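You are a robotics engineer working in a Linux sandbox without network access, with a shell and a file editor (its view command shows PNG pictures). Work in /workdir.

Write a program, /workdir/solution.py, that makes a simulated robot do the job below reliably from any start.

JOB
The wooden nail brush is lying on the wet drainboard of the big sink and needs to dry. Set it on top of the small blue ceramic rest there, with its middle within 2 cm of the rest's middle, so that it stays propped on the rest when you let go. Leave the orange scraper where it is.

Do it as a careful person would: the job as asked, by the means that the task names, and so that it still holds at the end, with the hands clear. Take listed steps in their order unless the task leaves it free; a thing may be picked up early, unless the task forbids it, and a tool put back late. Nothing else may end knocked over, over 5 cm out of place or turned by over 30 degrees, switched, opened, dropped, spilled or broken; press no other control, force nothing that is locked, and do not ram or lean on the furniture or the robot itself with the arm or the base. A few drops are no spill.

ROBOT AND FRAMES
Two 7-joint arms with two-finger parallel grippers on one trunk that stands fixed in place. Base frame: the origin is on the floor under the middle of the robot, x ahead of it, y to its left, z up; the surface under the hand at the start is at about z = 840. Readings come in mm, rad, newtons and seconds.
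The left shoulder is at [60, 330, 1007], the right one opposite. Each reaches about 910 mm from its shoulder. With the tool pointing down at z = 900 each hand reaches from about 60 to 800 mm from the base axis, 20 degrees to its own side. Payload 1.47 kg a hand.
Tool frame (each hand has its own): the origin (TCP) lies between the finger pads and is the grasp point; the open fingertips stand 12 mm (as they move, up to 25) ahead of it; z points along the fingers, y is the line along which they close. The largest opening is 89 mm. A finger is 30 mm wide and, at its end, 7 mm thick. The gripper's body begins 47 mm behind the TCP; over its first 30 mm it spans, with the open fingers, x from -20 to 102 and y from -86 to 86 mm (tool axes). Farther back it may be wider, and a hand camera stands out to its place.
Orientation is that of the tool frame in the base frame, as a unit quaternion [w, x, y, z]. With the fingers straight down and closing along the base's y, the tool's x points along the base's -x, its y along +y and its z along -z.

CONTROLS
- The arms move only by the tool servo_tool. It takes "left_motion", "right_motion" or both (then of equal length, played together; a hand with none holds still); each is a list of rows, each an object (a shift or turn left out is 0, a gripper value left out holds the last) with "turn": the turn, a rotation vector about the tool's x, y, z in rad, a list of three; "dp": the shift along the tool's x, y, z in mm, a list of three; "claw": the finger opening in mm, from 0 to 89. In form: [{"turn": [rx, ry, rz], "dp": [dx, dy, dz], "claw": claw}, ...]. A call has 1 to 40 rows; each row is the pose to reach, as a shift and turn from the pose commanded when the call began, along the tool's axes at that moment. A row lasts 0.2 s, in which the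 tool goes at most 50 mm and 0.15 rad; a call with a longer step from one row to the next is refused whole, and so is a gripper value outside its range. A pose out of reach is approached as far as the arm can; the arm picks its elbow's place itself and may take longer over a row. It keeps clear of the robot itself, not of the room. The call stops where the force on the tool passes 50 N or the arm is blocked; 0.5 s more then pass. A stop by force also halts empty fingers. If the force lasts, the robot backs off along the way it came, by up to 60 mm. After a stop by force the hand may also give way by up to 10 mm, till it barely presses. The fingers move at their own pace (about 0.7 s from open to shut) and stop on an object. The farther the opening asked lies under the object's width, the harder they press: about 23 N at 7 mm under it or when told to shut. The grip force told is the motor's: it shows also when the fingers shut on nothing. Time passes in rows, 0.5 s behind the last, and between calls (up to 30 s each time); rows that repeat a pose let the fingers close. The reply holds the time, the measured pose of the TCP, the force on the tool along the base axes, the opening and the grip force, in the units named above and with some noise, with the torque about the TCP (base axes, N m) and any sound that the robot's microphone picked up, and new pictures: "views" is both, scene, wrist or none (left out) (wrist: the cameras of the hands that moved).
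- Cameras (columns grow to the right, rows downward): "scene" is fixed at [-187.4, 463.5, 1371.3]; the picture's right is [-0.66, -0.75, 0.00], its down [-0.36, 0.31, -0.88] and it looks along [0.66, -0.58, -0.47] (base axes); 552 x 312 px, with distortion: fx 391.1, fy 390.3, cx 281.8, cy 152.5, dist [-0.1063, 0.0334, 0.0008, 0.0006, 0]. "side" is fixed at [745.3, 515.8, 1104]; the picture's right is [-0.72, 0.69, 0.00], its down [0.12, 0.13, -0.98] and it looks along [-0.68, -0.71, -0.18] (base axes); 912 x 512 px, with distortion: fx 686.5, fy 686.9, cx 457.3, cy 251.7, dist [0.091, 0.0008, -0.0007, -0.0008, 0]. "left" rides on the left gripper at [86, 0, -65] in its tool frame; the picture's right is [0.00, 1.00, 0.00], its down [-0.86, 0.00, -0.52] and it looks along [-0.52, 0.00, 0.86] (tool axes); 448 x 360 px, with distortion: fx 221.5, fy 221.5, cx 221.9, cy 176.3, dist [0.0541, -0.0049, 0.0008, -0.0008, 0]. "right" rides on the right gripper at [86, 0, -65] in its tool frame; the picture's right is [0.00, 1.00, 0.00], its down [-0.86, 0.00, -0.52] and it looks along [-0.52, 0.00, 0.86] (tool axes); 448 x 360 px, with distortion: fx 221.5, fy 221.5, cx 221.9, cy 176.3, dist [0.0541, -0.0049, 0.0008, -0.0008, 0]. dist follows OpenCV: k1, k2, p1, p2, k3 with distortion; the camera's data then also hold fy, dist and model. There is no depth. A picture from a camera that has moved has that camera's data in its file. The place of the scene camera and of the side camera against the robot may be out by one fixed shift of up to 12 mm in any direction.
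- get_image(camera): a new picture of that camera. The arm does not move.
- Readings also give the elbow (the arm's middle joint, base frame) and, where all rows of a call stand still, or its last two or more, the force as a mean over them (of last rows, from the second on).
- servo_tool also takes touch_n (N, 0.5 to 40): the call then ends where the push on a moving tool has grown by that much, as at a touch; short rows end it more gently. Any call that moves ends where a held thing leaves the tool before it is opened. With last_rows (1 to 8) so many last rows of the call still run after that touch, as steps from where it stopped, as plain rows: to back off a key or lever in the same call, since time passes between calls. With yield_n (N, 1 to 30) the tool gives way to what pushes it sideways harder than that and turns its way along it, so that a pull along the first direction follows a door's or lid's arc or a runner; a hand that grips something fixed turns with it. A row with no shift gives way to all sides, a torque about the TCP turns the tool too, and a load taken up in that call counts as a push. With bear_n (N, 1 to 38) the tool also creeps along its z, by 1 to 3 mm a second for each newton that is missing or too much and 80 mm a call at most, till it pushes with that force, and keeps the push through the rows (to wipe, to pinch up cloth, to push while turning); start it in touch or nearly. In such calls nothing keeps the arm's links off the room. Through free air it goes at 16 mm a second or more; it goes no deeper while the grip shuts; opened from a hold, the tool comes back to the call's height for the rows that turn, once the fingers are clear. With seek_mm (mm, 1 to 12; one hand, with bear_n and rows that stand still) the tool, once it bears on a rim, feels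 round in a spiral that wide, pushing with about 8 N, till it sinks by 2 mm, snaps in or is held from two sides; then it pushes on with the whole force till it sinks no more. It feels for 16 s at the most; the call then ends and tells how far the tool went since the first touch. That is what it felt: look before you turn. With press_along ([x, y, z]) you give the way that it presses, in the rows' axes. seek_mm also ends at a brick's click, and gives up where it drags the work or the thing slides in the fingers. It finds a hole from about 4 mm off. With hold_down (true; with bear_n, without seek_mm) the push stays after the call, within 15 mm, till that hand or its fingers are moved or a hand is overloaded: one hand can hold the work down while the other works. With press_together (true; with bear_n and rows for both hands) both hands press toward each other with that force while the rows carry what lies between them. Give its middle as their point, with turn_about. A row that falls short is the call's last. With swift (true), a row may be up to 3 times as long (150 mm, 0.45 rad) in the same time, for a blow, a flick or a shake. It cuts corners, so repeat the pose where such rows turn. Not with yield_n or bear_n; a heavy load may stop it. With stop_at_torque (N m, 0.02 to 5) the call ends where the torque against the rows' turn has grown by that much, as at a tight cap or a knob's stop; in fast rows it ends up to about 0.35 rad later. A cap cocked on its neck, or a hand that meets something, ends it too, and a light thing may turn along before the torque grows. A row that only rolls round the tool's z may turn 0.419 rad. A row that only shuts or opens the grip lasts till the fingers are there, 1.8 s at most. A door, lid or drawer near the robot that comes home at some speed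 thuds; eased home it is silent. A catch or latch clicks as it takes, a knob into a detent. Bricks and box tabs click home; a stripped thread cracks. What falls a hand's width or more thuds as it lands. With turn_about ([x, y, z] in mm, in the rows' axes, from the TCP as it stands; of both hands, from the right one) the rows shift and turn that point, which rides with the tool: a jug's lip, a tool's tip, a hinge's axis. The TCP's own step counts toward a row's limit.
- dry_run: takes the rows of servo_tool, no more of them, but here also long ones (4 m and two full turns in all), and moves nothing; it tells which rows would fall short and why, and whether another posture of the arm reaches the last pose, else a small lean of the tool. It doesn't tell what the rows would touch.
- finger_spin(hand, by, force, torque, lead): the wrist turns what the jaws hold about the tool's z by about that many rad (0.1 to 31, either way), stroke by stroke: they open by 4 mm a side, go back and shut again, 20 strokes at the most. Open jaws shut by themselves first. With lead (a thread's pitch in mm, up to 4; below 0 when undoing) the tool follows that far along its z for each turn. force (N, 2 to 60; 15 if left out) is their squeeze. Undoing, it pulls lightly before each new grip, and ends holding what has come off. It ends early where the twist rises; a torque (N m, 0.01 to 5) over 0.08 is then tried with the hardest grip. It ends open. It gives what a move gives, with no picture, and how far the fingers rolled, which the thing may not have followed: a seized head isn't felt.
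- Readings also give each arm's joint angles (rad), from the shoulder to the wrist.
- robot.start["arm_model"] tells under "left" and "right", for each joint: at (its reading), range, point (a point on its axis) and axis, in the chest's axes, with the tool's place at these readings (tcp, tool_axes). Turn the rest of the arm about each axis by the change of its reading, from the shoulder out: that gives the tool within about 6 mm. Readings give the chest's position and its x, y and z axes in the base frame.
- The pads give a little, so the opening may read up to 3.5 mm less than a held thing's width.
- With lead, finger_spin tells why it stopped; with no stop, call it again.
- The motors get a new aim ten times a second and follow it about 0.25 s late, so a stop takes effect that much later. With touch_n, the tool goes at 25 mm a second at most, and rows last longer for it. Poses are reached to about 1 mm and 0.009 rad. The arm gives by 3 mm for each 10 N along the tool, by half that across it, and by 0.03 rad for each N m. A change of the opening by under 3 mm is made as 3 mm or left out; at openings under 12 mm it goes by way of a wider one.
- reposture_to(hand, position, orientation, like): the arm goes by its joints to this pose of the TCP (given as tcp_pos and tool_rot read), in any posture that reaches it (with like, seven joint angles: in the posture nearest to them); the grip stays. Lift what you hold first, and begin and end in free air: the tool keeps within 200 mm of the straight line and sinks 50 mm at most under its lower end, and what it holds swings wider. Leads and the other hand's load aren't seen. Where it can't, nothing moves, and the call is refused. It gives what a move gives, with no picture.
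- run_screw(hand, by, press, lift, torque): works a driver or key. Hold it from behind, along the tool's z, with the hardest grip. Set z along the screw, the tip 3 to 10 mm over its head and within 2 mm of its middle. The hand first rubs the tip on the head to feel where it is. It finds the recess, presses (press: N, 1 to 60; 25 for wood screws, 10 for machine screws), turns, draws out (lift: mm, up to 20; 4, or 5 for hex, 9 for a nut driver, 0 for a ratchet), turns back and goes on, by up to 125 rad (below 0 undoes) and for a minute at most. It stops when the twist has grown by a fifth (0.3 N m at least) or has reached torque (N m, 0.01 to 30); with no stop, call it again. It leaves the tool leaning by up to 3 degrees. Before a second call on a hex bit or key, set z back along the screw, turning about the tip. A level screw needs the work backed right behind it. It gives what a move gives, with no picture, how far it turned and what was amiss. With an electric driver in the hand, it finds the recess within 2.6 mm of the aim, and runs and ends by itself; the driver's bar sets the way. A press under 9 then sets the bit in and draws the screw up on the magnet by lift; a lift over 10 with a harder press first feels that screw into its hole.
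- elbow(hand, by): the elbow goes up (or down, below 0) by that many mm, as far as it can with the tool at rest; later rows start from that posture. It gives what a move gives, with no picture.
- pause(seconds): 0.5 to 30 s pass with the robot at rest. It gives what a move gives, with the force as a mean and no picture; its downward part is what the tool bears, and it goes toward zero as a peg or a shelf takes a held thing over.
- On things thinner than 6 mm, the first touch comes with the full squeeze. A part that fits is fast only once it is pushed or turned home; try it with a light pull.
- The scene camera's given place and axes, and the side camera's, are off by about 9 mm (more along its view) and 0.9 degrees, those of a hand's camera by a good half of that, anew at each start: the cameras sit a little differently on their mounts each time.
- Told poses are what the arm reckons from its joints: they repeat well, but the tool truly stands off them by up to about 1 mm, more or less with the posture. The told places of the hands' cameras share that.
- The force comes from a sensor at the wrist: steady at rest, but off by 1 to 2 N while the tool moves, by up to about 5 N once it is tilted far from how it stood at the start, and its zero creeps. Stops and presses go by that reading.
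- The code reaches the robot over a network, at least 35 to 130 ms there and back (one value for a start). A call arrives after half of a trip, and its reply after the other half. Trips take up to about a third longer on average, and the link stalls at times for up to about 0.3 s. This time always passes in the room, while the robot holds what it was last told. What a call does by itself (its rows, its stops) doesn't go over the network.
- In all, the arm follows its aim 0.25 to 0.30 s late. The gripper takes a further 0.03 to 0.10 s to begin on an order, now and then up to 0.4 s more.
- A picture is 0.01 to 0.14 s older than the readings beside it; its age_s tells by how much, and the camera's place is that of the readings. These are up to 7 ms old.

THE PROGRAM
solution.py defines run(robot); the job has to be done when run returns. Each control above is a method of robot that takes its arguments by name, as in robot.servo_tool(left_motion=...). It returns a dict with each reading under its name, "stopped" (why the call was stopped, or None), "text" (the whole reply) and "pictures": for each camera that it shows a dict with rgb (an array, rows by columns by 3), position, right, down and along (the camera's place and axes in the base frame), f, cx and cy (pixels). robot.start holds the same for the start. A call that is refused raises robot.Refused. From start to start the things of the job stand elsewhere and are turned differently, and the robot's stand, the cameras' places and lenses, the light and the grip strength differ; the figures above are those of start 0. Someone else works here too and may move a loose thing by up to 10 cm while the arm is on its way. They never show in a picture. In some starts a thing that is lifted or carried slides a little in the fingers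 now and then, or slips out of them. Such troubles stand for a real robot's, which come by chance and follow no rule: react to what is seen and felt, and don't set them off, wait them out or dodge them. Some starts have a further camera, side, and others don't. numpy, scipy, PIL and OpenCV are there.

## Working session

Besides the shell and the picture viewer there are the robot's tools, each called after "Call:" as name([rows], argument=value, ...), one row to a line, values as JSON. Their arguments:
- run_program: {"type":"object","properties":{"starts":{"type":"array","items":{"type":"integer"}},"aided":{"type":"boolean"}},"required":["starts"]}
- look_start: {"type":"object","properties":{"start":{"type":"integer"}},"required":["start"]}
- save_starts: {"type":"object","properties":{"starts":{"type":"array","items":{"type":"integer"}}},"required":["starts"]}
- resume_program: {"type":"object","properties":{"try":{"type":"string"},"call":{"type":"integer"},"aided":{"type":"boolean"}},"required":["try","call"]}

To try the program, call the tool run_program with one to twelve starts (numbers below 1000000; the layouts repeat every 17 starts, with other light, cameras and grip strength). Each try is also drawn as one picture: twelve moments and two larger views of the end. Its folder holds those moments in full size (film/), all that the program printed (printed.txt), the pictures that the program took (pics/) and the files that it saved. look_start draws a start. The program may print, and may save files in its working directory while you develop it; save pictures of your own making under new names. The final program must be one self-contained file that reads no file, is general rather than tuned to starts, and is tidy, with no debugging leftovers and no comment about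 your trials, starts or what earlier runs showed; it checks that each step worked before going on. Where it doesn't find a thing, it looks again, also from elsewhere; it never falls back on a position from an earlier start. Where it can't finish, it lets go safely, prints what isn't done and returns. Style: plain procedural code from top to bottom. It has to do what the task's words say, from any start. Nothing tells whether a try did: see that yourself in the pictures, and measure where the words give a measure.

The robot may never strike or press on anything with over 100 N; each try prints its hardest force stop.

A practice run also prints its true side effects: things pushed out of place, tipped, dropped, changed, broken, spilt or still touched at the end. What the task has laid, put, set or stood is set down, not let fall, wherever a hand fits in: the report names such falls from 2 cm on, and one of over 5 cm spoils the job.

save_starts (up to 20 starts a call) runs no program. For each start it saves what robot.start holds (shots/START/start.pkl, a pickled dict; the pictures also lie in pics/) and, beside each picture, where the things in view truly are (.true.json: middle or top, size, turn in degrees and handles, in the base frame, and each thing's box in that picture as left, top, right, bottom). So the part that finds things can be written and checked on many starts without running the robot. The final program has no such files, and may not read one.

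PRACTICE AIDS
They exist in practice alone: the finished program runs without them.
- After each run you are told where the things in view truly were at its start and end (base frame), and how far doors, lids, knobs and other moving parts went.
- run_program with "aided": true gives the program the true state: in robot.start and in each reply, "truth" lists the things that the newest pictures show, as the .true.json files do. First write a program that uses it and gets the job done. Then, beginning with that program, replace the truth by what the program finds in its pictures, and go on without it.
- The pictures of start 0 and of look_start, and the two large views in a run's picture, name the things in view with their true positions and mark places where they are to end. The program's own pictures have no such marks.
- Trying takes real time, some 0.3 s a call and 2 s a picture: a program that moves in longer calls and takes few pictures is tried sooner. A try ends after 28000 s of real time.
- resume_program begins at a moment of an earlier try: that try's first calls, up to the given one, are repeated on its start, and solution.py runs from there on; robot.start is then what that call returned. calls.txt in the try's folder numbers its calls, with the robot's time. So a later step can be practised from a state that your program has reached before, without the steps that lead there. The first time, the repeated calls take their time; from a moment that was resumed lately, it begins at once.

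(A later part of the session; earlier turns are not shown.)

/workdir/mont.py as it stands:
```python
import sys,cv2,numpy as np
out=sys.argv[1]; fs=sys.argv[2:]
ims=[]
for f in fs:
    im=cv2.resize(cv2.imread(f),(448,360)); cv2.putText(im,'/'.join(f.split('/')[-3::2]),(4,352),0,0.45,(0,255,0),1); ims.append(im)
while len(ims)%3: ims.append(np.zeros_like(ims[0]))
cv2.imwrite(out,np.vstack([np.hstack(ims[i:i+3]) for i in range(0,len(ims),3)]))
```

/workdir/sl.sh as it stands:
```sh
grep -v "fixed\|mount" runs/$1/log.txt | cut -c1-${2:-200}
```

```bash
cd /workdir && for s in 19 21 23; do echo == $s; sh sl.sh 019_start$s 170; done
```

```text
== 19
    board [282.  225.5] 0.3 0.7
    spot_brush hand [371.3  78.6 858. ] h-1.8 roll0.5 pitch-3.2 ERR [-2.7  1.6  1. ] -1.8 truetilt 0 q0.96
    spot_brush hand [371.9  76.1 857.9] h0.6 roll-0.1 pitch-1.6 ERR [-2.1 -0.9  0.9] 0.6 truetilt 0 q0.99
    spot_rest hand [547.6 113.4 840. ] h-94.1 roll-0.0 pitch0.0 ERR [-1.4  0.4  0.3] -0.1 truetilt 0 q0.94
    spot_rest hand [545.8 112.4 840. ] h85.4 roll0.0 pitch-0.0 ERR [-3.2 -0.6  0.3] -0.6 truetilt 0 q0.92
    board [282. 224.] 0.3 0.7
    spot_brush hand [372.   77.4 851.7] h0.5 roll-3.9 pitch-2.0 ERR [-2.   0.4 -5.3] 0.5 truetilt 0 q0.89
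    spot_rest hand [546.2 112.4 840. ] h87.0 roll0.0 pitch0.0 ERR [-2.8 -0.6  0.3] 1.0 truetilt 0 q0.90
[11.6] get_ready ('right', array([371.99,  77.4 , 866.  ,   0.01,  -0.  ]), array([ 0. ,  0. , 14.3]))
    spot_brush hand [373.1  76.9 855.7] h0.1 roll-0.1 pitch0.2 ERR [-0.9 -0.1 -1.3] 0.1 truetilt 0 q1.00
    spot_rest hand [544.7 112.6 839.9] h86.6 roll0.0 pitch-0.0 ERR [-4.3 -0.4  0.2] 0.6 truetilt 0 q0.88
    spot_brush hand [383.6 132.5 856.2] h-4.6 roll-0.3 pitch-0.7 ERR [-1.4  0.5 -0.8] 0.4 truetilt 0 q0.81
    spot_rest hand [544.1 112.5 839.8] h89.5 roll0.0 pitch0.0 ERR [-4.9 -0.5  0.1] 3.5 truetilt 0 q0.85
Things are not where they were, or the way to the brush is blocked; planning anew.
[19.5] pick_up False
[24.0] get_ready ('right', array([383.62, 132.48, 870.5 ,  -0.08,  -0.  ]), array([ 0. ,  0. , 14.3]))
    spot_brush hand [384.1 132.6 855.6] h-4.7 roll0.0 pitch0.3 ERR [-0.9  0.6 -1.4] 0.3 truetilt 0 q1.00
    spot_rest hand [545.5 113.5 839.9] h87.1 roll0.0 pitch-0.0 ERR [-3.5  0.5  0.2] 1.1 truetilt 0 q0.92
    spot_brush hand [384.2 132.7 856. ] h-4.7 roll0.2 pitch-0.7 ERR [-0.8  0.7 -1. ] 0.3 truetilt 0 q1.00
    spot_rest hand [545.  113.9 839.8] h88.8 roll0.0 pitch0.0 ERR [-4.   0.9  0.1] 2.8 truetilt 0 q0.90
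    spot_brush hand [384.2 132.2 855.9] h-4.8 roll0.3 pitch-0.5 ERR [-0.8  0.2 -1.1] 0.2 truetilt 0 q1.00
    spot_rest hand None q0.00
    hold True [-0.   0.1 13.8] pitch -0.7 w 35.6 [384.  132.6 856.2] h-4.4 roll0.3 pitch-0.7 ERR [-1.  -0.4 -0.8] 0.6 truetilt 0
[39.3] pick_up True
[39.3] choose_placing (array([544.9 , 114.02, 884.97,  -1.59,  -0.01]), 'room', array([223.2]), 'off', array([ 0. ,  0. , 31.4]), 'phi', 0)
    route [[384.0, 132.0, 901.0], [544.0, 46.0, 901.0]]
   [44.6] stopped: stopped in row 7 (right hand): the held thing left the tool; the commanded pose is now the measured one [430.1  108.9  901.    -0.52  -0.  ]
[44.6] carry False [430.1  108.9  901.    -0.52  -0.  ]
    hold False [-0.   0.1 13.8] pitch -0.7 w 26.0 [384.  132.6 856.2] h-4.4 roll0.3 pitch-0.7 ERR [-20.   11.6  -0.8] 14.6 truetilt 0
The brush has slipped out of the fingers; looking for it.
[46.1] put_back None
    spot_brush hand [401.4 122.8 858.2] h-20.3 roll0.0 pitch-0.6 ERR [-2.6  1.8  1.2] -1.3 truetilt 0 q0.57
    spot_brush hand [403.2 121.  856. ] h-19.2 roll0.5 pitch-0.5 ERR [-0.8 -0.  -1. ] -0.2 truetilt 0 q1.00
[53.0] search True
[53.0] get_ready ('right', array([403.2 , 120.99, 870.32,  -0.34,  -0.  ]), array([ 0. ,  0. , 14.3]))
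    spot_brush hand [403.1 121.1 855.4] h-19.0 roll0.2 pitch-0.8 ERR [-0.9  0.1 -1.6] -0.0 truetilt 0 q1.00
    spot_rest hand [545.9 113.9 839.9] h85.3 roll0.0 pitch0.0 ERR [-3.1  0.9  0.2] -0.7 truetilt 0 q0.91
    spot_brush hand [403.3 120.7 856.2] h-19.4 roll0.1 pitch-0.7 ERR [-0.7 -0.3 -0.8] -0.4 truetilt 0 q1.00
    spot_rest hand [544.5 114.4 839.9] h-95.0 roll-0.0 pitch-0.0 ERR [-4.5  1.4  0.2] -1.0 truetilt 0 q0.69
    spot_brush hand [403.9 120.5 856.3] h-19.3 roll0.7 pitch-0.5 ERR [-0.1 -0.5 -0.7] -0.3 truetilt 0 q0.99
    spot_rest hand None q0.00
    hold True [ 0.5  0.  14.8] pitch -0.6 w 35.6 [402.8 120.5 856.3] h-19.1 roll-0.1 pitch-0.7 ERR [-0.2 -0.5 -0.7] -0.1 truetilt 0
[73.0] pick_up True
[73.0] choose_placing (array([545.85, 113.59, 886.05,  -1.65,  -0.01]), 'room', array([223.7]), 'off', array([ 0. , -0. , 31.4]), 'phi', 0)
    route [[403.0, 120.0, 902.0], [540.0, 47.0, 902.0]]
[80.0] carry True [541.2   46.2  901.7   -1.65  -0.01]
    hold True [-0.2  0.1 15.3] pitch 0.2 w 35.6 [540.8  46.1 886.4] h-94.4 roll0.1 pitch0.7 ERR [-0.2  0.1 -1.6] 0.6 truetilt 1
    spot_rest hand [549.1 113.4 839.8] h86.2 roll-0.0 pitch0.0 ERR [0.1 0.4 0.1] 0.2 truetilt 0 q0.92
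[80.9] choose_placing (array([549.01, 113.52, 886.56,  -1.64,   0.  ]), 'room', array([223.3]), 'off', array([ 0. ,  0. , 31.4]), 'phi', 0)
    route [[541.0, 46.0, 903.0], [549.0, 114.0, 903.0]]
[84.0] carry True [548.5  113.5  902.    -1.64   0.01]
    hold True [ 0.2  0.2 14.8] pitch 0.1 w 35.6 [548.8 113.5 887.5] h-93.6 roll-0.1 pitch-0.5 ERR [-0.2 -0.5 -0.5] 0.4 truetilt 0
    spot_rest hand None q0.00
   [91.7] stopped: stopped in row 11 (right hand): the force on the tool changed by as much as was asked; the commanded pose now  [548.5  113.6  886.1   -1.64   0.  ]
    hold True [ 0.1  0.2 14.9] pitch 0.2 w 35.6 [548.7 113.8 871.2] h-93.5 roll-0.3 pitch0.2 ERR [-0.3 -0.2 -0.8] 0.5 truetilt 0
[92.6] lower_onto_rest True
[96.6] let_go True
    spot_brush hand [549.1 115.3 871.6] h86.5 roll-0.5 pitch1.3 ERR [ 0.1  1.3 -0.4] 0.5 truetilt 0 q0.92
    spot_rest hand None q0.00
[105.0] stays_on_rest True
The brush lies on the rest.
== 21
    board [231.5 219.5] 0.6 0.37
    spot_brush hand [539.7   7.6 855.6] h-0.5 roll0.7 pitch-1.0 ERR [-0.3  0.6 -1.4] -0.5 truetilt 0 q0.81
    spot_brush hand [539.9   3.5 855.3] h0.3 roll-0.3 pitch-1.5 ERR [-0.1 -3.5 -1.7] 0.3 truetilt 0 q0.95
    spot_rest hand [645.2 116.9 839.9] h17.1 roll-0.0 pitch-0.0 ERR [-1.8  0.9  0.2] -0.9 truetilt 0 q0.98
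    spot_rest hand None q0.00
    board [231.5 222.5] 0.3 0.45
    spot_brush hand [541.9   6.2 853.2] h-0.5 roll-1.4 pitch0.4 ERR [ 1.9 -0.8 -3.8] -0.5 truetilt 0 q0.92
    spot_rest hand [644.9 116.  840. ] h17.5 roll-0.0 pitch-0.0 ERR [-2.1  0.   0.3] -0.5 truetilt 0 q0.90
[13.0] get_ready ('left', array([541.94,   6.18, 867.47,   3.13,  -0.  ]), array([ 0. ,  0. , 14.3]))
    spot_brush hand [539.9   6.9 854.9] h0.6 roll0.7 pitch-2.0 ERR [-0.1 -0.1 -2.1] 0.6 truetilt 0 q0.97
    spot_rest hand None q0.00
    spot_brush hand [540.3   7.  856.5] h0.2 roll0.9 pitch-0.2 ERR [ 0.3  0.  -0.5] 0.2 truetilt 0 q0.99
    spot_rest hand None q0.00
    spot_brush hand [540.5   6.9 856.7] h0.1 roll-0.7 pitch0.3 ERR [ 0.5 -0.1 -0.3] 0.1 truetilt 0 q0.92
    spot_rest hand None q0.00
    hold True [-1.6 -0.2 16.1] pitch 0.8 w 35.6 [539.2   7.  855.3] h0.3 roll-0.5 pitch-1.0 ERR [-0.8 -0.  -1.7] 0.3 truetilt 0
[38.1] pick_up True
[38.1] choose_placing (array([646.31, 116.21, 887.47,   3.45,   0.01]), 'room', array([143.1]), 'off', array([ 0. , -0. , 31.4]), 'phi', 0)
    route [[541.0, 7.0, 903.0], [579.0, 95.0, 903.0]]
   [43.3] stopped: stopped in row 5 (left hand): the held thing left the tool; the commanded pose is now the measured one [579.4   93.6  903.7    3.44   0.01]
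[43.3] carry False [579.4   93.6  903.7    3.44   0.01]
    hold False [-1.6 -0.2 16.1] pitch 0.8 w 26.0 [539.2   7.  855.3] h0.3 roll-0.5 pitch-1.0 ERR [-31.8 -52.   -3.7] -12.7 truetilt 3
The brush has slipped out of the fingers; looking for it.
[44.8] put_back None
    spot_brush hand [571.9  58.5 856.5] h13.5 roll0.2 pitch4.3 ERR [ 0.9  0.5 -2.5] 0.5 truetilt 3 q0.94
    spot_brush hand None q0.00
[51.7] search True
[51.7] get_ready ('left', array([571.88,  58.49, 870.83,   3.38,  -0.  ]), array([ 0. ,  0. , 14.3]))
    spot_brush hand [569.9  58.9 854.6] h14.0 roll-0.6 pitch-1.0 ERR [-1.1  0.9 -4.4] 1.0 truetilt 3 q0.97
    spot_rest hand [648.  116.8 839.8] h19.7 roll0.0 pitch-0.0 ERR [1.  0.8 0.1] 1.7 truetilt 0 q0.60
    spot_brush hand [570.7  58.9 857.8] h13.3 roll-0.0 pitch1.7 ERR [-0.3  0.9 -1.2] 0.3 truetilt 3 q0.99
    spot_rest hand [647.2 115.9 840. ] h18.3 roll-0.0 pitch-0.0 ERR [ 0.2 -0.1  0.3] 0.3 truetilt 0 q0.36
    spot_brush hand [571.1  58.8 858.3] h13.5 roll-1.1 pitch2.0 ERR [ 0.1  0.8 -0.7] 0.5 truetilt 3 q0.94
    spot_rest hand None q0.00
    hold True [-0.   0.  14.1] pitch -1.8 w 35.6 [570.8  58.8 857.9] h13.5 roll-0.4 pitch1.6 ERR [-0.2  0.8 -1.1] 0.5 truetilt 2
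[69.8] pick_up True
[69.8] choose_placing (array([645.39, 116.18, 885.46,   3.45,  -0.03]), 'room', array([142.]), 'off', array([ 0. , -0. , 31.4]), 'phi', 0)
    route [[571.0, 59.0, 901.0], [581.0, 96.0, 901.0]]
[73.7] carry True [581.9   95.6  900.6    3.44  -0.03]
    hold True [-0.1 -0.1 14. ] pitch -2.1 w 35.6 [581.2  95.5 886.8] h17.2 roll-0.4 pitch0.4 ERR [-0.8  0.5 -1.2] 0.2 truetilt 1
    spot_rest hand [647.1 116.1 839.7] h17.7 roll-0.0 pitch-0.0 ERR [ 0.1  0.1 -0. ] -0.3 truetilt 0 q0.93
[74.6] choose_placing (array([647.71, 116.21, 885.07,   3.45,  -0.04]), 'room', array([139.5]), 'off', array([ 0. , -0. , 31.4]), 'phi', 0)
    route [[582.0, 96.0, 901.0], [648.0, 116.0, 901.0]]
[77.8] carry True [647.3  116.9  900.4    3.45  -0.04]
    hold True [-0.3 -0.1 14.3] pitch -1.8 w 35.6 [646.4 116.6 886.5] h17.7 roll-0.2 pitch-0.3 ERR [-0.6 -0.4 -0.5] -0.3 truetilt 1
    spot_rest hand None q0.00
   [85.0] stopped: stopped in row 10 (left hand): the force on the tool changed by as much as was asked; the commanded pose now l [648.   115.7  885.5    3.45  -0.03]
    hold True [-0.5 -0.1 14.6] pitch -1.4 w 35.6 [646.1 116.  871. ] h17.7 roll-0.3 pitch-0.5 ERR [-0.9 -0.  -1. ] -0.3 truetilt 1
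[85.9] lower_onto_rest True
[89.8] let_go True
    spot_brush hand [647.8 116.1 871.5] h17.5 roll1.9 pitch1.7 ERR [ 0.8  0.1 -0.5] -0.5 truetilt 0 q0.93
    spot_rest hand None q0.00
[98.1] stays_on_rest True
The brush lies on the rest.
== 23
    board [290. 276.] 0.3 0.53
    spot_brush hand [658.3 188.8 856.5] h-0.4 roll0.6 pitch-0.4 ERR [ 2.3  2.8 -0.5] -0.4 truetilt 0 q0.77
    spot_brush hand None q0.00
    spot_rest hand [457.8 140.2 840. ] h4.0 roll0.0 pitch-0.0 ERR [2.8 4.2 0.3] -1.0 truetilt 0 q0.80
    spot_rest hand [457.4 135.8 840. ] h5.6 roll0.0 pitch-0.0 ERR [ 2.4 -0.2  0.3] 0.6 truetilt 0 q0.90
    board [288.5 277.5] -0.3 0.48
    spot_brush hand [654.5 184.7 858.3] h-0.2 roll0.9 pitch-0.8 ERR [-1.5 -1.3  1.3] -0.2 truetilt 0 q0.63
    spot_rest hand [454.7 135.2 840. ] h4.5 roll-0.0 pitch0.0 ERR [-0.3 -0.8  0.3] -0.5 truetilt 0 q0.98
[12.0] get_ready ('left', array([658.3 , 188.75, 870.84,  -0.01,  -0.  ]), array([ 0. ,  0. , 14.3]))
    spot_brush hand [656.3 185.6 857.2] h-0.2 roll-0.2 pitch0.3 ERR [ 0.3 -0.4  0.2] -0.2 truetilt 0 q1.00
    spot_rest hand None q0.00
    spot_brush hand [685.6 233.5 856.5] h2.6 roll-0.3 pitch0.5 ERR [ 0.6 -0.5 -0.5] -0.4 truetilt 0 q0.75
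    spot_rest hand None q0.00
Things are not where they were, or the way to the brush is blocked; planning anew.
[20.5] pick_up False
[24.5] get_ready ('left', array([685.63, 233.48, 870.76,  -3.1 ,  -0.  ]), array([ 0. ,  0. , 14.3]))
    spot_brush hand [684.3 233.1 856.2] h3.2 roll-0.8 pitch1.1 ERR [-0.7 -0.9 -0.8] 0.2 truetilt 0 q0.90
    spot_rest hand None q0.00
    spot_brush hand [684.9 233.1 856.8] h2.8 roll-1.8 pitch1.2 ERR [-0.1 -0.9 -0.2] -0.2 truetilt 0 q0.99
    spot_rest hand None q0.00
    spot_brush hand [684.8 233.8 856.6] h2.6 roll2.8 pitch-0.3 ERR [-0.2 -0.2 -0.4] -0.4 truetilt 0 q0.85
    spot_rest hand None q0.00
    hold True [ 0.2  0.2 14.9] pitch -0.3 w 35.6 [684.7 232.3 856.3] h2.9 roll0.1 pitch0.1 ERR [-1.3 -0.7 -0.7] -0.1 truetilt 0
[46.9] pick_up True
[46.9] choose_placing (array([454.6 , 135.46, 886.29,  -3.06,  -0.01]), 'room', array([138.]), 'off', array([ 0. ,  0. , 31.4]), 'phi', 0)
    route [[685.0, 232.0, 902.0], [520.0, 228.0, 902.0], [387.0, 130.0, 902.0]]
   [54.1] stopped: stopped in row 6 (left hand): the held thing left the tool; the commanded pose is now the measured one [436.8  166.5  902.1   -3.07  -0.  ]
[54.1] carry False [436.8  166.5  902.1   -3.07  -0.  ]
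    hold False [ 0.2  0.2 14.9] pitch -0.3 w 26.0 [684.7 232.3 856.3] h2.9 roll0.1 pitch0.1 ERR [188.7  18.3  -0.7] -1.1 truetilt 0
The brush has slipped out of the fingers; looking for it.
[55.5] put_back None
    spot_brush hand [494.4 214.5 855.8] h4.3 roll-1.5 pitch0.3 ERR [-1.6  0.5 -1.2] 0.3 truetilt 0 q0.83
    spot_brush hand None q0.00
[62.4] search True
[62.4] get_ready ('left', array([494.36, 214.53, 870.07,  -3.07,  -0.  ]), array([ 0. ,  0. , 14.3]))
    spot_brush hand [492.5 214.3 855. ] h5.0 roll1.6 pitch5.7 ERR [-3.5  0.3 -2. ] 1.0 truetilt 0 q0.95
    spot_rest hand None q0.00
    spot_brush hand [495.1 214.8 856.5] h4.5 roll2.0 pitch-0.2 ERR [-0.9  0.8 -0.5] 0.5 truetilt 0 q0.99
    spot_rest hand None q0.00
    spot_brush hand [495.6 214.2 856.6] h4.3 roll-0.1 pitch-0.9 ERR [-0.4  0.2 -0.4] 0.3 truetilt 0 q0.95
    spot_rest hand None q0.00
    hold True [-0.2  0.  15.2] pitch 0.9 w 35.6 [495.1 215.3 856.3] h4.6 roll0.0 pitch-1.1 ERR [-0.9 -0.7 -0.7] 0.6 truetilt 0
[80.3] pick_up True
[80.3] choose_placing (array([454.73, 135.25, 886.57,  -3.06,   0.02]), 'room', array([138.]), 'off', array([ 0. ,  0. , 31.4]), 'phi', 0)
    route [[495.0, 215.0, 903.0], [410.0, 212.0, 903.0], [386.0, 130.0, 903.0]]
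   [85.5] stopped: stopped in row 5 (left hand): the held thing left the tool; the commanded pose is now the measured one [409.9  212.3  902.8   -3.07   0.  ]
[85.5] carry False [409.9  212.3  902.8   -3.07   0.  ]
    hold False [-0.2  0.  15.2] pitch 0.9 w 26.0 [495.1 215.3 856.3] h4.6 roll0.0 pitch-1.1 ERR [90.1  0.3 -0.7] 4.6 truetilt 0
The brush has slipped out of the fingers; looking for it.
[87.1] put_back None
    spot_brush hand [404.  214.7 856.6] h0.1 roll0.8 pitch-1.1 ERR [-1.  -0.3 -0.4] 0.1 truetilt 0 q0.94
    spot_brush hand None q0.00
[93.6] search True
[93.6] get_ready ('left', array([404.04, 214.7 , 870.88,  -3.14,  -0.  ]), array([ 0. ,  0. , 14.3]))
    spot_brush hand [403.6 214.8 856.1] h0.2 roll-0.1 pitch-1.9 ERR [-1.4 -0.2 -0.9] 0.2 truetilt 0 q0.99
    spot_rest hand [454.4 136.3 839.9] h4.4 roll-0.0 pitch0.0 ERR [-0.6  0.3  0.2] -0.6 truetilt 0 q0.71
    spot_brush hand [404.4 214.7 856.8] h-0.0 roll-0.2 pitch-0.6 ERR [-0.6 -0.3 -0.2] -0.0 truetilt 0 q0.99
    spot_rest hand None q0.00
    spot_brush hand [404.7 214.7 856.6] h-0.0 roll0.2 pitch-0.7 ERR [-0.3 -0.3 -0.4] -0.0 truetilt 0 q0.93
    spot_rest hand [454.7 137.  839.7] h6.4 roll-0.0 pitch0.0 ERR [-0.3  1.   0. ] 1.4 truetilt 0 q0.50
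    hold True [ 0.2  0.1 14.7] pitch 0.9 w 35.6 [404.5 214.9 856.4] h0.1 roll-0.0 pitch-0.9 ERR [-0.5 -0.1 -0.6] 0.1 truetilt 0
[111.4] pick_up True
[111.4] choose_placing (array([453.98, 136.39, 885.91,  -3.06,   0.02]), 'room', array([137.2]), 'off', array([ 0. ,  0. , 31.4]), 'phi', 0)
    route [[404.0, 215.0, 902.0], [386.0, 131.0, 902.0]]
[116.3] carry True [386.2  130.6  901.    -3.06   0.02]
    hold True [-0.4  0.  15.4] pitch 1.7 w 35.6 [386.2 130.9 885.8] h4.8 roll0.1 pitch-0.7 ERR [-0.8 -0.1 -1.2] 0.8 truetilt 1
    spot_rest hand [454.3 136.1 839.7] h5.1 roll0.0 pitch-0.0 ERR [-0.7  0.1 -0. ] 0.1 truetilt 0 q0.92
[117.1] choose_placing (array([454.19, 136.11, 886.43,  -3.05,   0.03]), 'room', array([136.3]), 'off', array([-0. ,  0. , 31.4]), 'phi', 0)
    route [[386.0, 131.0, 902.0], [454.0, 136.0, 902.0]]
[120.0] carry True [454.6  135.7  902.4   -3.06   0.03]
    hold True [-0.2  0.1 15.3] pitch 1.5 w 35.6 [454.4 135.9 887. ] h5.3 roll0.4 pitch0.4 ERR [-0.6 -0.1 -1. ] 0.3 truetilt 2
    spot_rest hand None q0.00
   [127.0] stopped: stopped in row 9 (left hand): the force on the tool changed by as much as was asked; the commanded pose now li [454.3  136.5  886.9   -3.06   0.02]
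    hold True [-0.2  0.1 15.3] pitch 1.6 w 35.6 [454.4 136.5 871.6] h5.2 roll0.2 pitch-0.3 ERR [-0.6 -0.5 -1.4] 0.2 truetilt 1
[127.8] lower_onto_rest True
[131.5] let_go True
    spot_brush hand [455.5 136.7 871.8] h4.9 roll0.2 pitch2.0 ERR [-0.5 -0.3 -0.2] -0.1 truetilt 0 q0.89
    spot_rest hand None q0.00
[139.7] stays_on_rest True
The brush lies on the rest.
```

Call:
run_program(starts=[29,30,31,32,33,37,46,48,49,50,39,41], aided=true)

```text
start 29: the program ran to its end; ended at 58 s after 32 calls; force stops 0; side effects: none; picture: runs/020_start29/film.png
truly, at the start (base frame, mm): nail brush middle [337.0, -1.0, 857.0], turned -180.0 degrees; chopstick rest middle [386.0, -187.0, 847.0], turned 6.0 degrees; dough scraper middle [481.0, -30.0, 841.0], turned 180.0 degrees
truly, at the end (base frame, mm): nail brush middle [386.0, -184.0, 872.0], turned -174.0 degrees; chopstick rest middle [386.0, -187.0, 847.0], turned 6.0 degrees; dough scraper middle [481.0, -30.0, 841.0], turned 180.0 degrees
The brush lies on the rest.

start 30: the program ran to its end; ended at 62 s after 33 calls; force stops 0; side effects: none; picture: runs/020_start30/film.png
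truly, at the start (base frame, mm): nail brush middle [411.0, 13.0, 857.0], turned 180.0 degrees; chopstick rest middle [602.0, -75.0, 847.0], turned -6.0 degrees; dough scraper middle [682.0, 20.0, 841.0], turned 180.0 degrees
truly, at the end (base frame, mm): nail brush middle [602.0, -76.0, 872.0], turned 154.0 degrees; chopstick rest middle [602.0, -75.0, 847.0], turned -6.0 degrees; dough scraper middle [682.0, 20.0, 841.0], turned 180.0 degrees
The brush lies on the rest.

start 31: the program ran to its end; ended at 65 s after 33 calls; force stops 0; side effects: none; picture: runs/020_start31/film.png
truly, at the start (base frame, mm): nail brush middle [537.0, 110.0, 857.0], turned 135.0 degrees; chopstick rest middle [501.0, -132.0, 847.0], turned 75.0 degrees
truly, at the end (base frame, mm): nail brush middle [505.0, -120.0, 872.0], turned 136.0 degrees; chopstick rest middle [501.0, -132.0, 847.0], turned 75.0 degrees; dough scraper middle [797.0, -9.0, 841.0], turned 135.0 degrees
The brush lies on the rest.

start 32: the program ran to its end; ended at 377 s after 233 calls; force stops 0; side effects: none; picture: runs/020_start32/film.png
truly, at the start (base frame, mm): nail brush middle [350.0, -95.0, 857.0], turned 180.0 degrees; chopstick rest middle [819.0, -94.0, 847.0], turned -115.0 degrees; dough scraper middle [728.0, 20.0, 841.0], turned 180.0 degrees
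truly, at the end (base frame, mm): nail brush middle [351.0, -96.0, 857.0], turned 177.0 degrees; chopstick rest middle [819.0, -94.0, 847.0], turned -115.0 degrees; dough scraper middle [728.0, 20.0, 841.0], turned 180.0 degrees
Things are not where they were, or the way to the brush is blocked; planning anew.
Setting the brush down again.
Setting the brush down again.
Setting the brush down again.
Setting the brush down again.
Setting the brush down again.
Setting the brush down again.
Setting the brush down again.
Setting the brush down again.
Setting the brush down again.
Setting the brush down again.
Setting the brush down again.
Not done: the brush could not be set on the rest.

start 33: the program ran to its end; ended at 65 s after 33 calls; force stops 0; side effects: none; picture: runs/020_start33/film.png
truly, at the start (base frame, mm): nail brush middle [428.0, 181.0, 857.0], turned 180.0 degrees; chopstick rest middle [377.0, 64.0, 847.0], turned -104.0 degrees; dough scraper middle [570.0, -74.0, 841.0], turned 180.0 degrees
truly, at the end (base frame, mm): nail brush middle [377.0, 63.0, 872.0], turned -104.0 degrees; chopstick rest middle [377.0, 64.0, 847.0], turned -104.0 degrees; dough scraper middle [570.0, -74.0, 841.0], turned 180.0 degrees
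truly, parts that move: sanitize bay drain poppet slides from 0 (shut) to 22 (open) mm: -0 at the start, -0 to -0 on the way, -0 at the end
The brush lies on the rest.

start 37: the program ran to its end; ended at 58 s after 32 calls; force stops 0; side effects: none; picture: runs/020_start37/film.png
truly, at the start (base frame, mm): nail brush middle [509.0, 35.0, 857.0], turned 180.0 degrees; chopstick rest middle [294.0, -130.0, 847.0], turned -79.0 degrees; dough scraper middle [570.0, 144.0, 841.0], turned 180.0 degrees
truly, at the end (base frame, mm): nail brush middle [292.0, -124.0, 872.0], turned -179.0 degrees; chopstick rest middle [294.0, -130.0, 847.0], turned -79.0 degrees; dough scraper middle [570.0, 144.0, 841.0], turned 180.0 degrees
The brush lies on the rest.

start 46: the program ran to its end; ended at 64 s after 33 calls; force stops 0; side effects: none; picture: runs/020_start46/film.png
truly, at the start (base frame, mm): nail brush middle [337.0, -1.0, 857.0], turned 180.0 degrees; chopstick rest middle [386.0, -187.0, 847.0], turned 6.0 degrees; dough scraper middle [481.0, -30.0, 841.0], turned 180.0 degrees
truly, at the end (base frame, mm): nail brush middle [386.0, -186.0, 872.0], turned -174.0 degrees; chopstick rest middle [386.0, -187.0, 847.0], turned 6.0 degrees; dough scraper middle [481.0, -30.0, 841.0], turned 180.0 degrees
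The brush lies on the rest.

start 48: the program ran to its end; ended at 76 s after 39 calls; force stops 0; side effects: none; picture: runs/020_start48/film.png
truly, at the start (base frame, mm): nail brush middle [537.0, 110.0, 857.0], turned 135.0 degrees; chopstick rest middle [501.0, -132.0, 847.0], turned 75.0 degrees
truly, at the end (base frame, mm): nail brush middle [505.0, -121.0, 872.0], turned 136.0 degrees; chopstick rest middle [501.0, -132.0, 847.0], turned 75.0 degrees; dough scraper middle [797.0, -9.0, 841.0], turned 135.0 degrees; hand sink hot tap middle [632.0, -703.0, 952.0], turned to 0.0 degrees (shut 0.0, open 80.0)
truly, parts that move: hand sink hot tap turns from 0 (shut) to 80 (open) degrees: 0 at the start, 0 to 0 on the way, 0 at the end
Things are not where they were, or the way to the brush is blocked; planning anew.
The brush lies on the rest.

start 49: the program ran to its end; ended at 406 s after 239 calls; force stops 0; side effects: none; picture: runs/020_start49/film.png
truly, at the start (base frame, mm): nail brush middle [350.0, -95.0, 857.0], turned 180.0 degrees; chopstick rest middle [819.0, -94.0, 847.0], turned -115.0 degrees
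truly, at the end (base frame, mm): nail brush middle [413.0, -85.0, 857.0], turned 180.0 degrees; chopstick rest middle [819.0, -94.0, 847.0], turned -115.0 degrees; dough scraper middle [728.0, 20.0, 841.0], turned 180.0 degrees
Things are not where they were, or the way to the brush is blocked; planning anew.
Setting the brush down again.
Setting the brush down again.
Setting the brush down again.
Setting the brush down again.
Setting the brush down again.
Setting the brush down again.
Setting the brush down again.
Setting the brush down again.
Setting the brush down again.
Setting the brush down again.
Setting the brush down again.
Not done: the brush could not be set on the rest.

start 50: the program ran to its end; ended at 60 s after 32 calls; force stops 0; side effects: none; picture: runs/020_start50/film.png
truly, at the start (base frame, mm): nail brush middle [428.0, 181.0, 857.0], turned 180.0 degrees; chopstick rest middle [377.0, 64.0, 847.0], turned -104.0 degrees; dough scraper middle [570.0, -74.0, 841.0], turned 180.0 degrees
truly, at the end (base frame, mm): nail brush middle [376.0, 64.0, 872.0], turned -104.0 degrees; chopstick rest middle [377.0, 64.0, 847.0], turned -104.0 degrees; dough scraper middle [570.0, -74.0, 841.0], turned 180.0 degrees
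truly, parts that move: sanitize bay drain poppet slides from 0 (shut) to 22 (open) mm: -0 at the start, -0 to -0 on the way, -0 at the end
The brush lies on the rest.

start 39: the program ran to its end; ended at 65 s after 39 calls; force stops 0; side effects: none; picture: runs/020_start39/film.png
truly, at the start (base frame, mm): nail brush middle [284.0, 230.0, 857.0], turned 180.0 degrees; chopstick rest middle [309.0, 167.0, 847.0], turned 4.0 degrees; dough scraper middle [570.0, 212.0, 841.0], turned 180.0 degrees
truly, at the end (base frame, mm): nail brush middle [311.0, 167.0, 872.0], turned -177.0 degrees; chopstick rest middle [309.0, 167.0, 847.0], turned 4.0 degrees; dough scraper middle [570.0, 212.0, 841.0], turned 180.0 degrees
The brush lies on the rest.

start 41: the program ran to its end; ended at 65 s after 33 calls; force stops 0; side effects: none; picture: runs/020_start41/film.png
truly, at the start (base frame, mm): nail brush middle [524.0, 145.0, 857.0], turned 180.0 degrees; chopstick rest middle [525.0, -126.0, 847.0], turned -1.0 degrees; dough scraper middle [581.0, -30.0, 841.0], turned 180.0 degrees
truly, at the end (base frame, mm): nail brush middle [527.0, -127.0, 872.0], turned 179.0 degrees; chopstick rest middle [525.0, -126.0, 847.0], turned -1.0 degrees; dough scraper middle [581.0, -30.0, 841.0], turned 180.0 degrees
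truly, parts that move: sanitize bay drain poppet slides from 0 (shut) to 22 (open) mm: -0 at the start, -0 to -0 on the way, -0 at the end
The brush lies on the rest.
```

```bash
cd /workdir && sh sl.sh 020_start32 190 | head -70; echo; sh sl.sh 020_start49 190 | head -50; echo ==== v1; sh sl.sh 008_start15 190 | head -60
```

```text
    board [235.5 218.5] 0.3 0.4
    spot_brush hand None q0.00
    spot_brush hand None q0.00
    spot_rest hand None q0.00
    spot_rest hand [819.9 -93.5 840. ] h64.8 roll0.0 pitch-0.0 ERR [0.9 0.5 0.3] -0.2 truetilt 0 q0.81
    board [235. 221.] 0.3 0.48
    spot_brush hand [360.7 -94.5 851.9] h-0.2 roll0.6 pitch-1.6 ERR [10.7  0.5 -5.1] -0.2 truetilt 0 q0.31
    spot_rest hand None q0.00
[12.5] get_ready ('right', array([343.37, -97.82, 877.85,   2.84,   0.62]), array([-4.6,  0. , 19.5]))
    spot_brush hand [348.3 -94.4 851.3] h0.3 roll0.3 pitch-0.1 ERR [-1.7  0.6 -5.7] 0.3 truetilt 0 q0.97
    spot_rest hand None q0.00
Things are not where they were, or the way to the brush is blocked; planning anew.
[20.4] pick_up False
[22.6] get_ready ('right', array([340.79, -94.49, 869.89,   3.15,   0.62]), array([-4.6,  0. , 19.5]))
    spot_brush hand [348.3 -95.1 851.8] h-0.2 roll-0.8 pitch-0.3 ERR [-1.7 -0.1 -5.2] -0.2 truetilt 0 q0.97
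    spot_rest hand None q0.00
    spot_brush hand [350.  -95.1 856.3] h-0.3 roll-0.6 pitch-0.2 ERR [-0.  -0.1 -0.7] -0.3 truetilt 0 q0.99
    spot_rest hand None q0.00
    spot_brush hand [350.  -95.2 856.4] h-0.2 roll-0.2 pitch0.1 ERR [-0.  -0.2 -0.6] -0.2 truetilt 0 q0.77
    spot_rest hand None q0.00
    hold True [-6.8  0.7 29.8] pitch 17.9 w 36.0 [354.1 -96.3 847.1] h0.8 roll-0.6 pitch17.4 ERR [ 4.1 -1.3 -9.9] 0.8 truetilt 0
[37.7] pick_up True
[37.7] choose_placing None
Setting the brush down again.
    route [[342.0, -95.0, 906.0], [342.0, -95.0, 906.0]]
[40.9] carry False [342.8  -95.   906.3    3.14   0.62]
[42.4] put_back None
    spot_brush hand None q0.00
    spot_brush hand [346.2 -97.  851.6] h-0.6 roll-0.9 pitch1.1 ERR [-1.8 -0.  -5.4] -0.6 truetilt 0 q0.96
[49.0] search True
[49.0] get_ready ('right', array([338.66, -96.93, 870.12,   3.13,   0.62]), array([-4.6,  0. , 19.5]))
    spot_brush hand [346.4 -96.6 851.6] h-0.6 roll-0.1 pitch-1.0 ERR [-1.6  0.4 -5.4] -0.6 truetilt 0 q0.96
    spot_rest hand None q0.00
    spot_brush hand [348.2 -96.8 855.9] h-0.6 roll-0.2 pitch-0.8 ERR [ 0.2  0.2 -1.1] -0.6 truetilt 0 q0.99
    spot_rest hand None q0.00
    spot_brush hand [348.6 -97.1 855.9] h-0.3 roll-1.5 pitch-0.2 ERR [ 0.6 -0.1 -1.1] -0.3 truetilt 0 q0.76
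    spot_rest hand None q0.00
    hold True [-5.7  0.6 29.7] pitch 19.4 w 36.0 [353.1 -97.4 846.7] h0.8 roll-0.2 pitch16.1 ERR [  5.1  -0.4 -10.3] 0.8 truetilt 0
[65.9] pick_up True
[65.9] choose_placing None
Setting the brush down again.
    route [[340.0, -97.0, 905.0], [340.0, -97.0, 905.0]]
[69.7] carry True [340.7  -96.3  904.     3.13   0.62]
   [73.8] stopped: stopped in row 17 (right hand): the force on the tool changed by as much as was asked; the commanded pose now  [340.5  -96.7  874.4    3.13   0.62]
[75.1] put_back None
    spot_brush hand None q0.00
    spot_brush hand [346.5 -96.6 851.7] h-0.2 roll0.4 pitch0.7 ERR [-1.5  0.4 -5.3] -0.2 truetilt 0 q0.97
[82.0] search True
[82.0] get_ready ('right', array([338.95, -96.61, 870.22,   3.14,   0.62]), array([-4.6,  0. , 19.5]))
    spot_brush hand [346.6 -96.9 852.5] h-0.4 roll-0.8 pitch2.1 ERR [-1.4  0.1 -4.5] -0.4 truetilt 0 q0.98
    spot_rest hand None q0.00
    spot_brush hand [348.4 -96.7 856.2] h-0.5 roll-0.5 pitch-0.4 ERR [ 0.4  0.3 -0.8] -0.5 truetilt 0 q0.99
    spot_rest hand None q0.00
    spot_brush hand [348.4 -97.  856.1] h-0.4 roll-0.9 pitch0.1 ERR [ 0.4  0.  -0.9] -0.4 truetilt 0 q0.79
    spot_rest hand None q0.00
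    hold True [-6.7  0.8 29.7] pitch 17.1 w 36.0 [352.9 -97.1 846.4] h0.6 roll0.2 pitch18.4 ERR [  4.9  -0.1 -10.6] 0.6 truetilt 0
[98.3] pick_up True
[98.3] choose_placing None
Setting the brush down again.
    route [[341.0, -96.0, 905.0], [341.0, -96.0, 905.0]]
[101.9] carry True [341.2  -96.2  905.2    3.13   0.62]
   [106.0] stopped: stopped in row 18 (right hand): the force on the tool changed by as much as was asked; the commanded pose now  [340.5  -96.3  874.5    3.13   0.62]
[107.4] put_back None
    spot_brush hand None q0.00
    spot_brush hand [346.1 -96.3 852.2] h-0.6 roll-0.4 pitch1.6 ERR [-1.9 -0.3 -4.8] -0.6 truetilt 0 q0.98
[114.2] search True
[114.2] get_ready ('right', array([338.5 , -96.21, 870.7 ,   3.13,   0.62]), array([-4.6,  0. , 19.5]))
    spot_brush hand [346.2 -96.  852.1] h-0.1 roll-0.2 pitch1.3 ERR [-1.8 -0.  -4.9] -0.1 truetilt 0 q0.97
    spot_rest hand None q0.00
    spot_brush hand [347.8 -96.3 856.4] h-0.5 roll0.1 pitch-0.5 ERR [-0.2 -0.3 -0.6] -0.5 truetilt 0 q0.99

    board [228.5 218.5] 0.0 0.41
    spot_brush hand [347.3 -98.6 858.2] h-1.9 roll-0.8 pitch-3.4 ERR [-2.7 -3.6  1.2] -1.9 truetilt 0 q0.95
    spot_brush hand [348.4 -95.1 857.3] h1.7 roll-0.6 pitch-3.3 ERR [-1.6 -0.1  0.3] 1.7 truetilt 0 q0.93
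    spot_rest hand None q0.00
    spot_rest hand [816.5 -92.3 840. ] h64.9 roll0.0 pitch-0.0 ERR [-2.5  1.7  0.3] -0.1 truetilt 0 q0.96
    board [229. 224.] -0.3 0.42
    spot_brush hand [350.1 -94.3 857.3] h-1.4 roll1.1 pitch-3.3 ERR [0.1 0.7 0.3] -1.4 truetilt 0 q0.94
    spot_rest hand [816.3 -91.4 840. ] h65.5 roll0.0 pitch-0.0 ERR [-2.7  2.6  0.3] 0.5 truetilt 0 q0.92
[12.2] get_ready ('right', array([357.68, -94.46, 875.82,  -0.02,   0.62]), array([-4.6,  0. , 19.5]))
    spot_brush hand [348.7 -94.4 855.4] h0.7 roll1.3 pitch-4.5 ERR [-1.3  0.6 -1.6] 0.7 truetilt 0 q0.99
    spot_rest hand None q0.00
    spot_brush hand [408.5 -85.7 856.3] h0.6 roll0.4 pitch-1.4 ERR [-0.5  0.3 -0.7] 0.6 truetilt 0 q0.60
    spot_rest hand None q0.00
Things are not where they were, or the way to the brush is blocked; planning anew.
[21.0] pick_up False
[25.1] get_ready ('right', array([400.96, -85.75, 874.9 ,  -3.13,   0.62]), array([-4.6,  0. , 19.5]))
    spot_brush hand [408.  -86.4 855.2] h0.5 roll-0.2 pitch4.1 ERR [-1.  -0.4 -1.8] 0.5 truetilt 0 q0.97
    spot_rest hand None q0.00
    spot_brush hand [408.5 -86.2 857.1] h0.5 roll-0.8 pitch0.5 ERR [-0.5 -0.2  0.1] 0.5 truetilt 0 q0.99
    spot_rest hand None q0.00
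    spot_brush hand [408.3 -85.6 856.7] h0.4 roll1.0 pitch0.3 ERR [-0.7  0.4 -0.3] 0.4 truetilt 0 q0.81
    spot_rest hand None q0.00
    hold True [-7.5 -1.3 31.8] pitch 15.6 w 35.8 [413.4 -85.1 844.9] h-0.8 roll0.3 pitch20.1 ERR [  4.4   1.9 -12.1] -0.8 truetilt 0
[47.5] pick_up True
[47.5] choose_placing None
Setting the brush down again.
    route [[401.0, -86.0, 906.0], [401.0, -86.0, 906.0]]
[51.8] carry True [400.8  -86.4  905.8   -3.14   0.62]
   [56.0] stopped: stopped in row 18 (right hand): the force on the tool changed by as much as was asked; the commanded pose now  [401.5  -85.8  875.1   -3.14   0.62]
[57.8] put_back None
    spot_brush hand None q0.00
    spot_brush hand [408.6 -85.8 855.3] h0.4 roll0.5 pitch4.5 ERR [-0.4  0.2 -1.7] 0.4 truetilt 0 q0.99
[64.7] search True
[64.7] get_ready ('right', array([401.05, -85.9 , 873.82,  -3.14,   0.62]), array([-4.6,  0. , 19.5]))
    spot_brush hand [408.2 -86.1 854.7] h0.2 roll0.1 pitch3.6 ERR [-0.8 -0.1 -2.3] 0.2 truetilt 0 q1.00
    spot_rest hand None q0.00
    spot_brush hand [408.8 -85.8 856.8] h0.3 roll-0.1 pitch-0.5 ERR [-0.2  0.2 -0.2] 0.3 truetilt 0 q1.00
    spot_rest hand None q0.00
    spot_brush hand [408.7 -85.5 856.7] h0.2 roll0.7 pitch0.4 ERR [-0.3  0.5 -0.3] 0.2 truetilt 0 q0.83
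    spot_rest hand None q0.00
    hold True [-6.2 -0.9 31.2] pitch 13.9 w 35.8 [413.5 -84.8 846.8] h-1.1 roll0.6 pitch21.3 ERR [  4.5   1.2 -10.2] -1.1 truetilt 0
[82.3] pick_up True
[82.3] choose_placing None
Setting the brush down again.
    route [[401.0, -86.0, 907.0], [401.0, -86.0, 907.0]]
[86.6] carry True [400.6  -86.3  905.8   -3.14   0.62]
   [90.7] stopped: stopped in row 18 (right hand): the force on the tool changed by as much as was asked; the commanded pose now  [400.5  -85.2  876.1   -3.14   0.62]
[92.0] put_back None
    spot_brush hand None q0.00
    spot_brush hand [408.  -85.2 853.8] h0.9 roll0.5 pitch2.4 ERR [-1.  -0.2 -3.2] 0.9 truetilt 0 q0.99
==== v1
    board [234. 221.] 0.3 0.43
    spot_brush hand [351.2 -95.8 863.2] h-2.0 tilt3.7 ERR [ 1.2 -0.8 -0.6] -2.0 truetilt 0 q0.96
    spot_brush hand [350.9 -96.1 863.9] h-0.8 tilt0.8 ERR [ 0.9 -1.1  0.1] -0.8 truetilt 0 q0.97
    spot_rest hand [819.3 -93.2 840. ] h64.9 tilt0.0 ERR [0.3 0.8 0.3] -0.1 truetilt 0 q0.62
    spot_rest hand [819.4 -96.8 840. ] h66.6 tilt0.0 ERR [ 0.4 -2.8  0.3] 1.6 truetilt 0 q0.94
    board [234. 221.] 0.3 0.49
    spot_brush hand [350.4 -95.3 864.8] h-1.4 tilt2.7 ERR [ 0.4 -0.3  1. ] -1.4 truetilt 0 q0.95
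    spot_rest hand [819.9 -95.6 840. ] h65.0 tilt0.0 ERR [ 0.9 -1.6  0.3] 0.0 truetilt 0 q0.88
[7.9] get_ready ('right', array([357.94, -95.48, 878.35,  -0.02,   0.62]))
    spot_brush hand [349.4 -95.2 862.2] h0.2 tilt4.3 ERR [-0.6 -0.2 -1.6] 0.2 truetilt 0 q0.99
    spot_brush hand None q0.00
The brush is not where it was, or the way to it is blocked; looking again.
[14.7] pick_up False
    spot_brush hand None q0.00
    spot_brush hand [ 423.6 -116.7  860.4] h-1.7 tilt4.1 ERR [ 1.6 -0.7 -3.4] 0.3 truetilt 0 q1.00
[19.7] search True
[19.7] get_ready ('right', array([ 417.91, -116.53,  875.1 ,   -3.17,    0.45]))
    spot_brush hand [ 420.2 -115.8  860.2] h-1.5 tilt0.3 ERR [-1.8  0.2 -3.6] 0.5 truetilt 0 q0.93
    spot_brush hand [ 422.4 -116.3  864.3] h-1.5 tilt1.8 ERR [ 0.4 -0.3  0.5] 0.5 truetilt 0 q0.98
    spot_brush hand [ 422.4 -116.3  864.1] h-1.6 tilt1.6 ERR [ 0.4 -0.3  0.3] 0.4 truetilt 0 q0.98
    hold True [-1.4  0.  16. ] pitch -25.3 w 36.1 [ 422.3 -116.2  863.6] h178.5 tilt0.4 ERR [ 0.3 -0.2 -0.2] 0.5 truetilt 0
[41.0] pick_up True
[41.0] choose_placing (array([815.3 , -98.79, 893.57,  -2.53,   0.44]), 'room', array([9.7]), 'off', array([ 0. ,  0. , 38.5]), 'phi', -30)
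[47.3] carry True
    hold True [-1.5  0.1 16.2] pitch -25.7 w 36.1 [ 753.7 -141.9  932.4] h-144.7 tilt0.5 ERR [-0.3 -0.9 -0.4] 0.3 truetilt 0
    spot_rest hand [818.8 -94.7 839.9] h64.8 tilt0.0 ERR [-0.2 -0.7  0.2] -0.2 truetilt 0 q0.92
[48.2] choose_placing (array([814.02, -97.78, 893.69,  -2.54,   0.45]), 'room', array([11.3]), 'off', array([ 0. ,  0. , 38.5]), 'phi', -30)
[50.2] carry True
    hold True [-1.3  0.  16. ] pitch -25.4 w 36.1 [818.1 -94.4 928.8] h-145.3 tilt0.3 ERR [ 0.1 -0.4 -0. ] -0.3 truetilt 0
    spot_rest hand None q0.00
   [58.5] stopped: stopped in row 10 (right hand): the force on the tool changed by as much as was asked; the commanded pose now  [814.6  -97.5  893.8   -2.52   0.44]
    hold True [-1.1 -0.  15.6] pitch -24.7 w 36.1 [819.2 -94.2 879.2] h-145.0 tilt0.4 ERR [ 0.2 -0.2  0.4] 0.0 truetilt 0
[59.4] lower_onto_rest True
[61.7] let_go True
    spot_brush hand [819.4 -94.2 878.2] h35.4 tilt1.4 ERR [ 0.4 -0.2 -0.6] 0.4 truetilt 0 q0.94
    spot_rest hand None q0.00
[69.8] stays_on_rest True
The brush lies on the rest.
```

View /workdir/runs/020_start32/film.png

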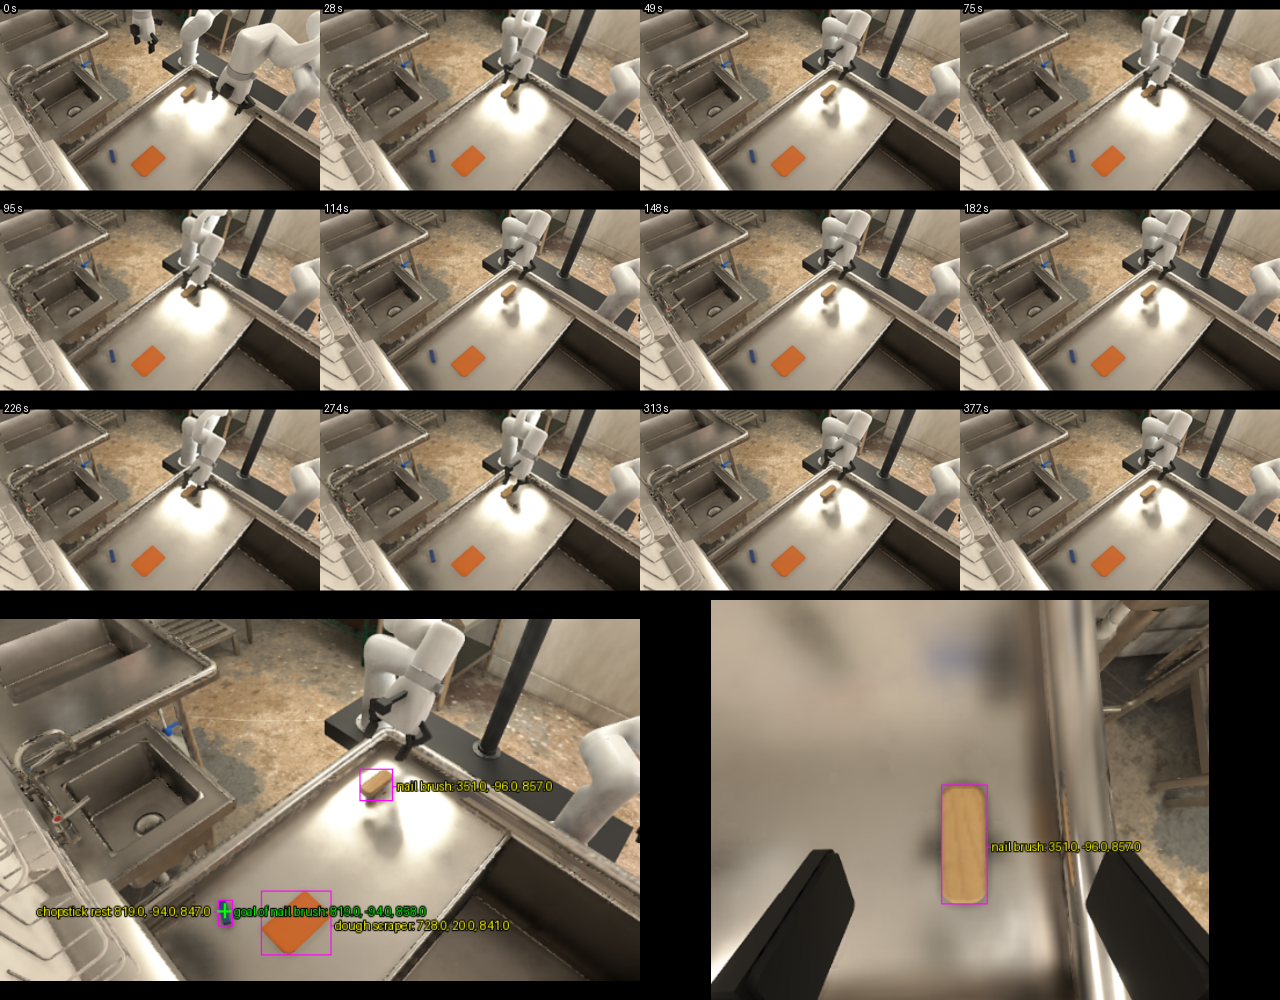

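```bash
cd /workdir && ls runs/020_start32/pics/*.png | head -16; python3 mont.py v/lean.png $(ls runs/020_start32/pics/*right.png | sed -n 4,8p) $(ls runs/020_start49/pics/*right.png | sed -n 8p)
```

```text
runs/020_start32/pics/000_left.png
runs/020_start32/pics/000_right.png
runs/020_start32/pics/000_scene.png
runs/020_start32/pics/000_side.png
runs/020_start32/pics/005_right.png
runs/020_start32/pics/009_right.png
runs/020_start32/pics/014_right.png
runs/020_start32/pics/017_right.png
runs/020_start32/pics/021_right.png
runs/020_start32/pics/023_right.png
runs/020_start32/pics/031_left.png
runs/020_start32/pics/032_right.png
runs/020_start32/pics/033_scene.png
runs/020_start32/pics/034_side.png
runs/020_start32/pics/037_right.png
runs/020_start32/pics/040_right.png
```

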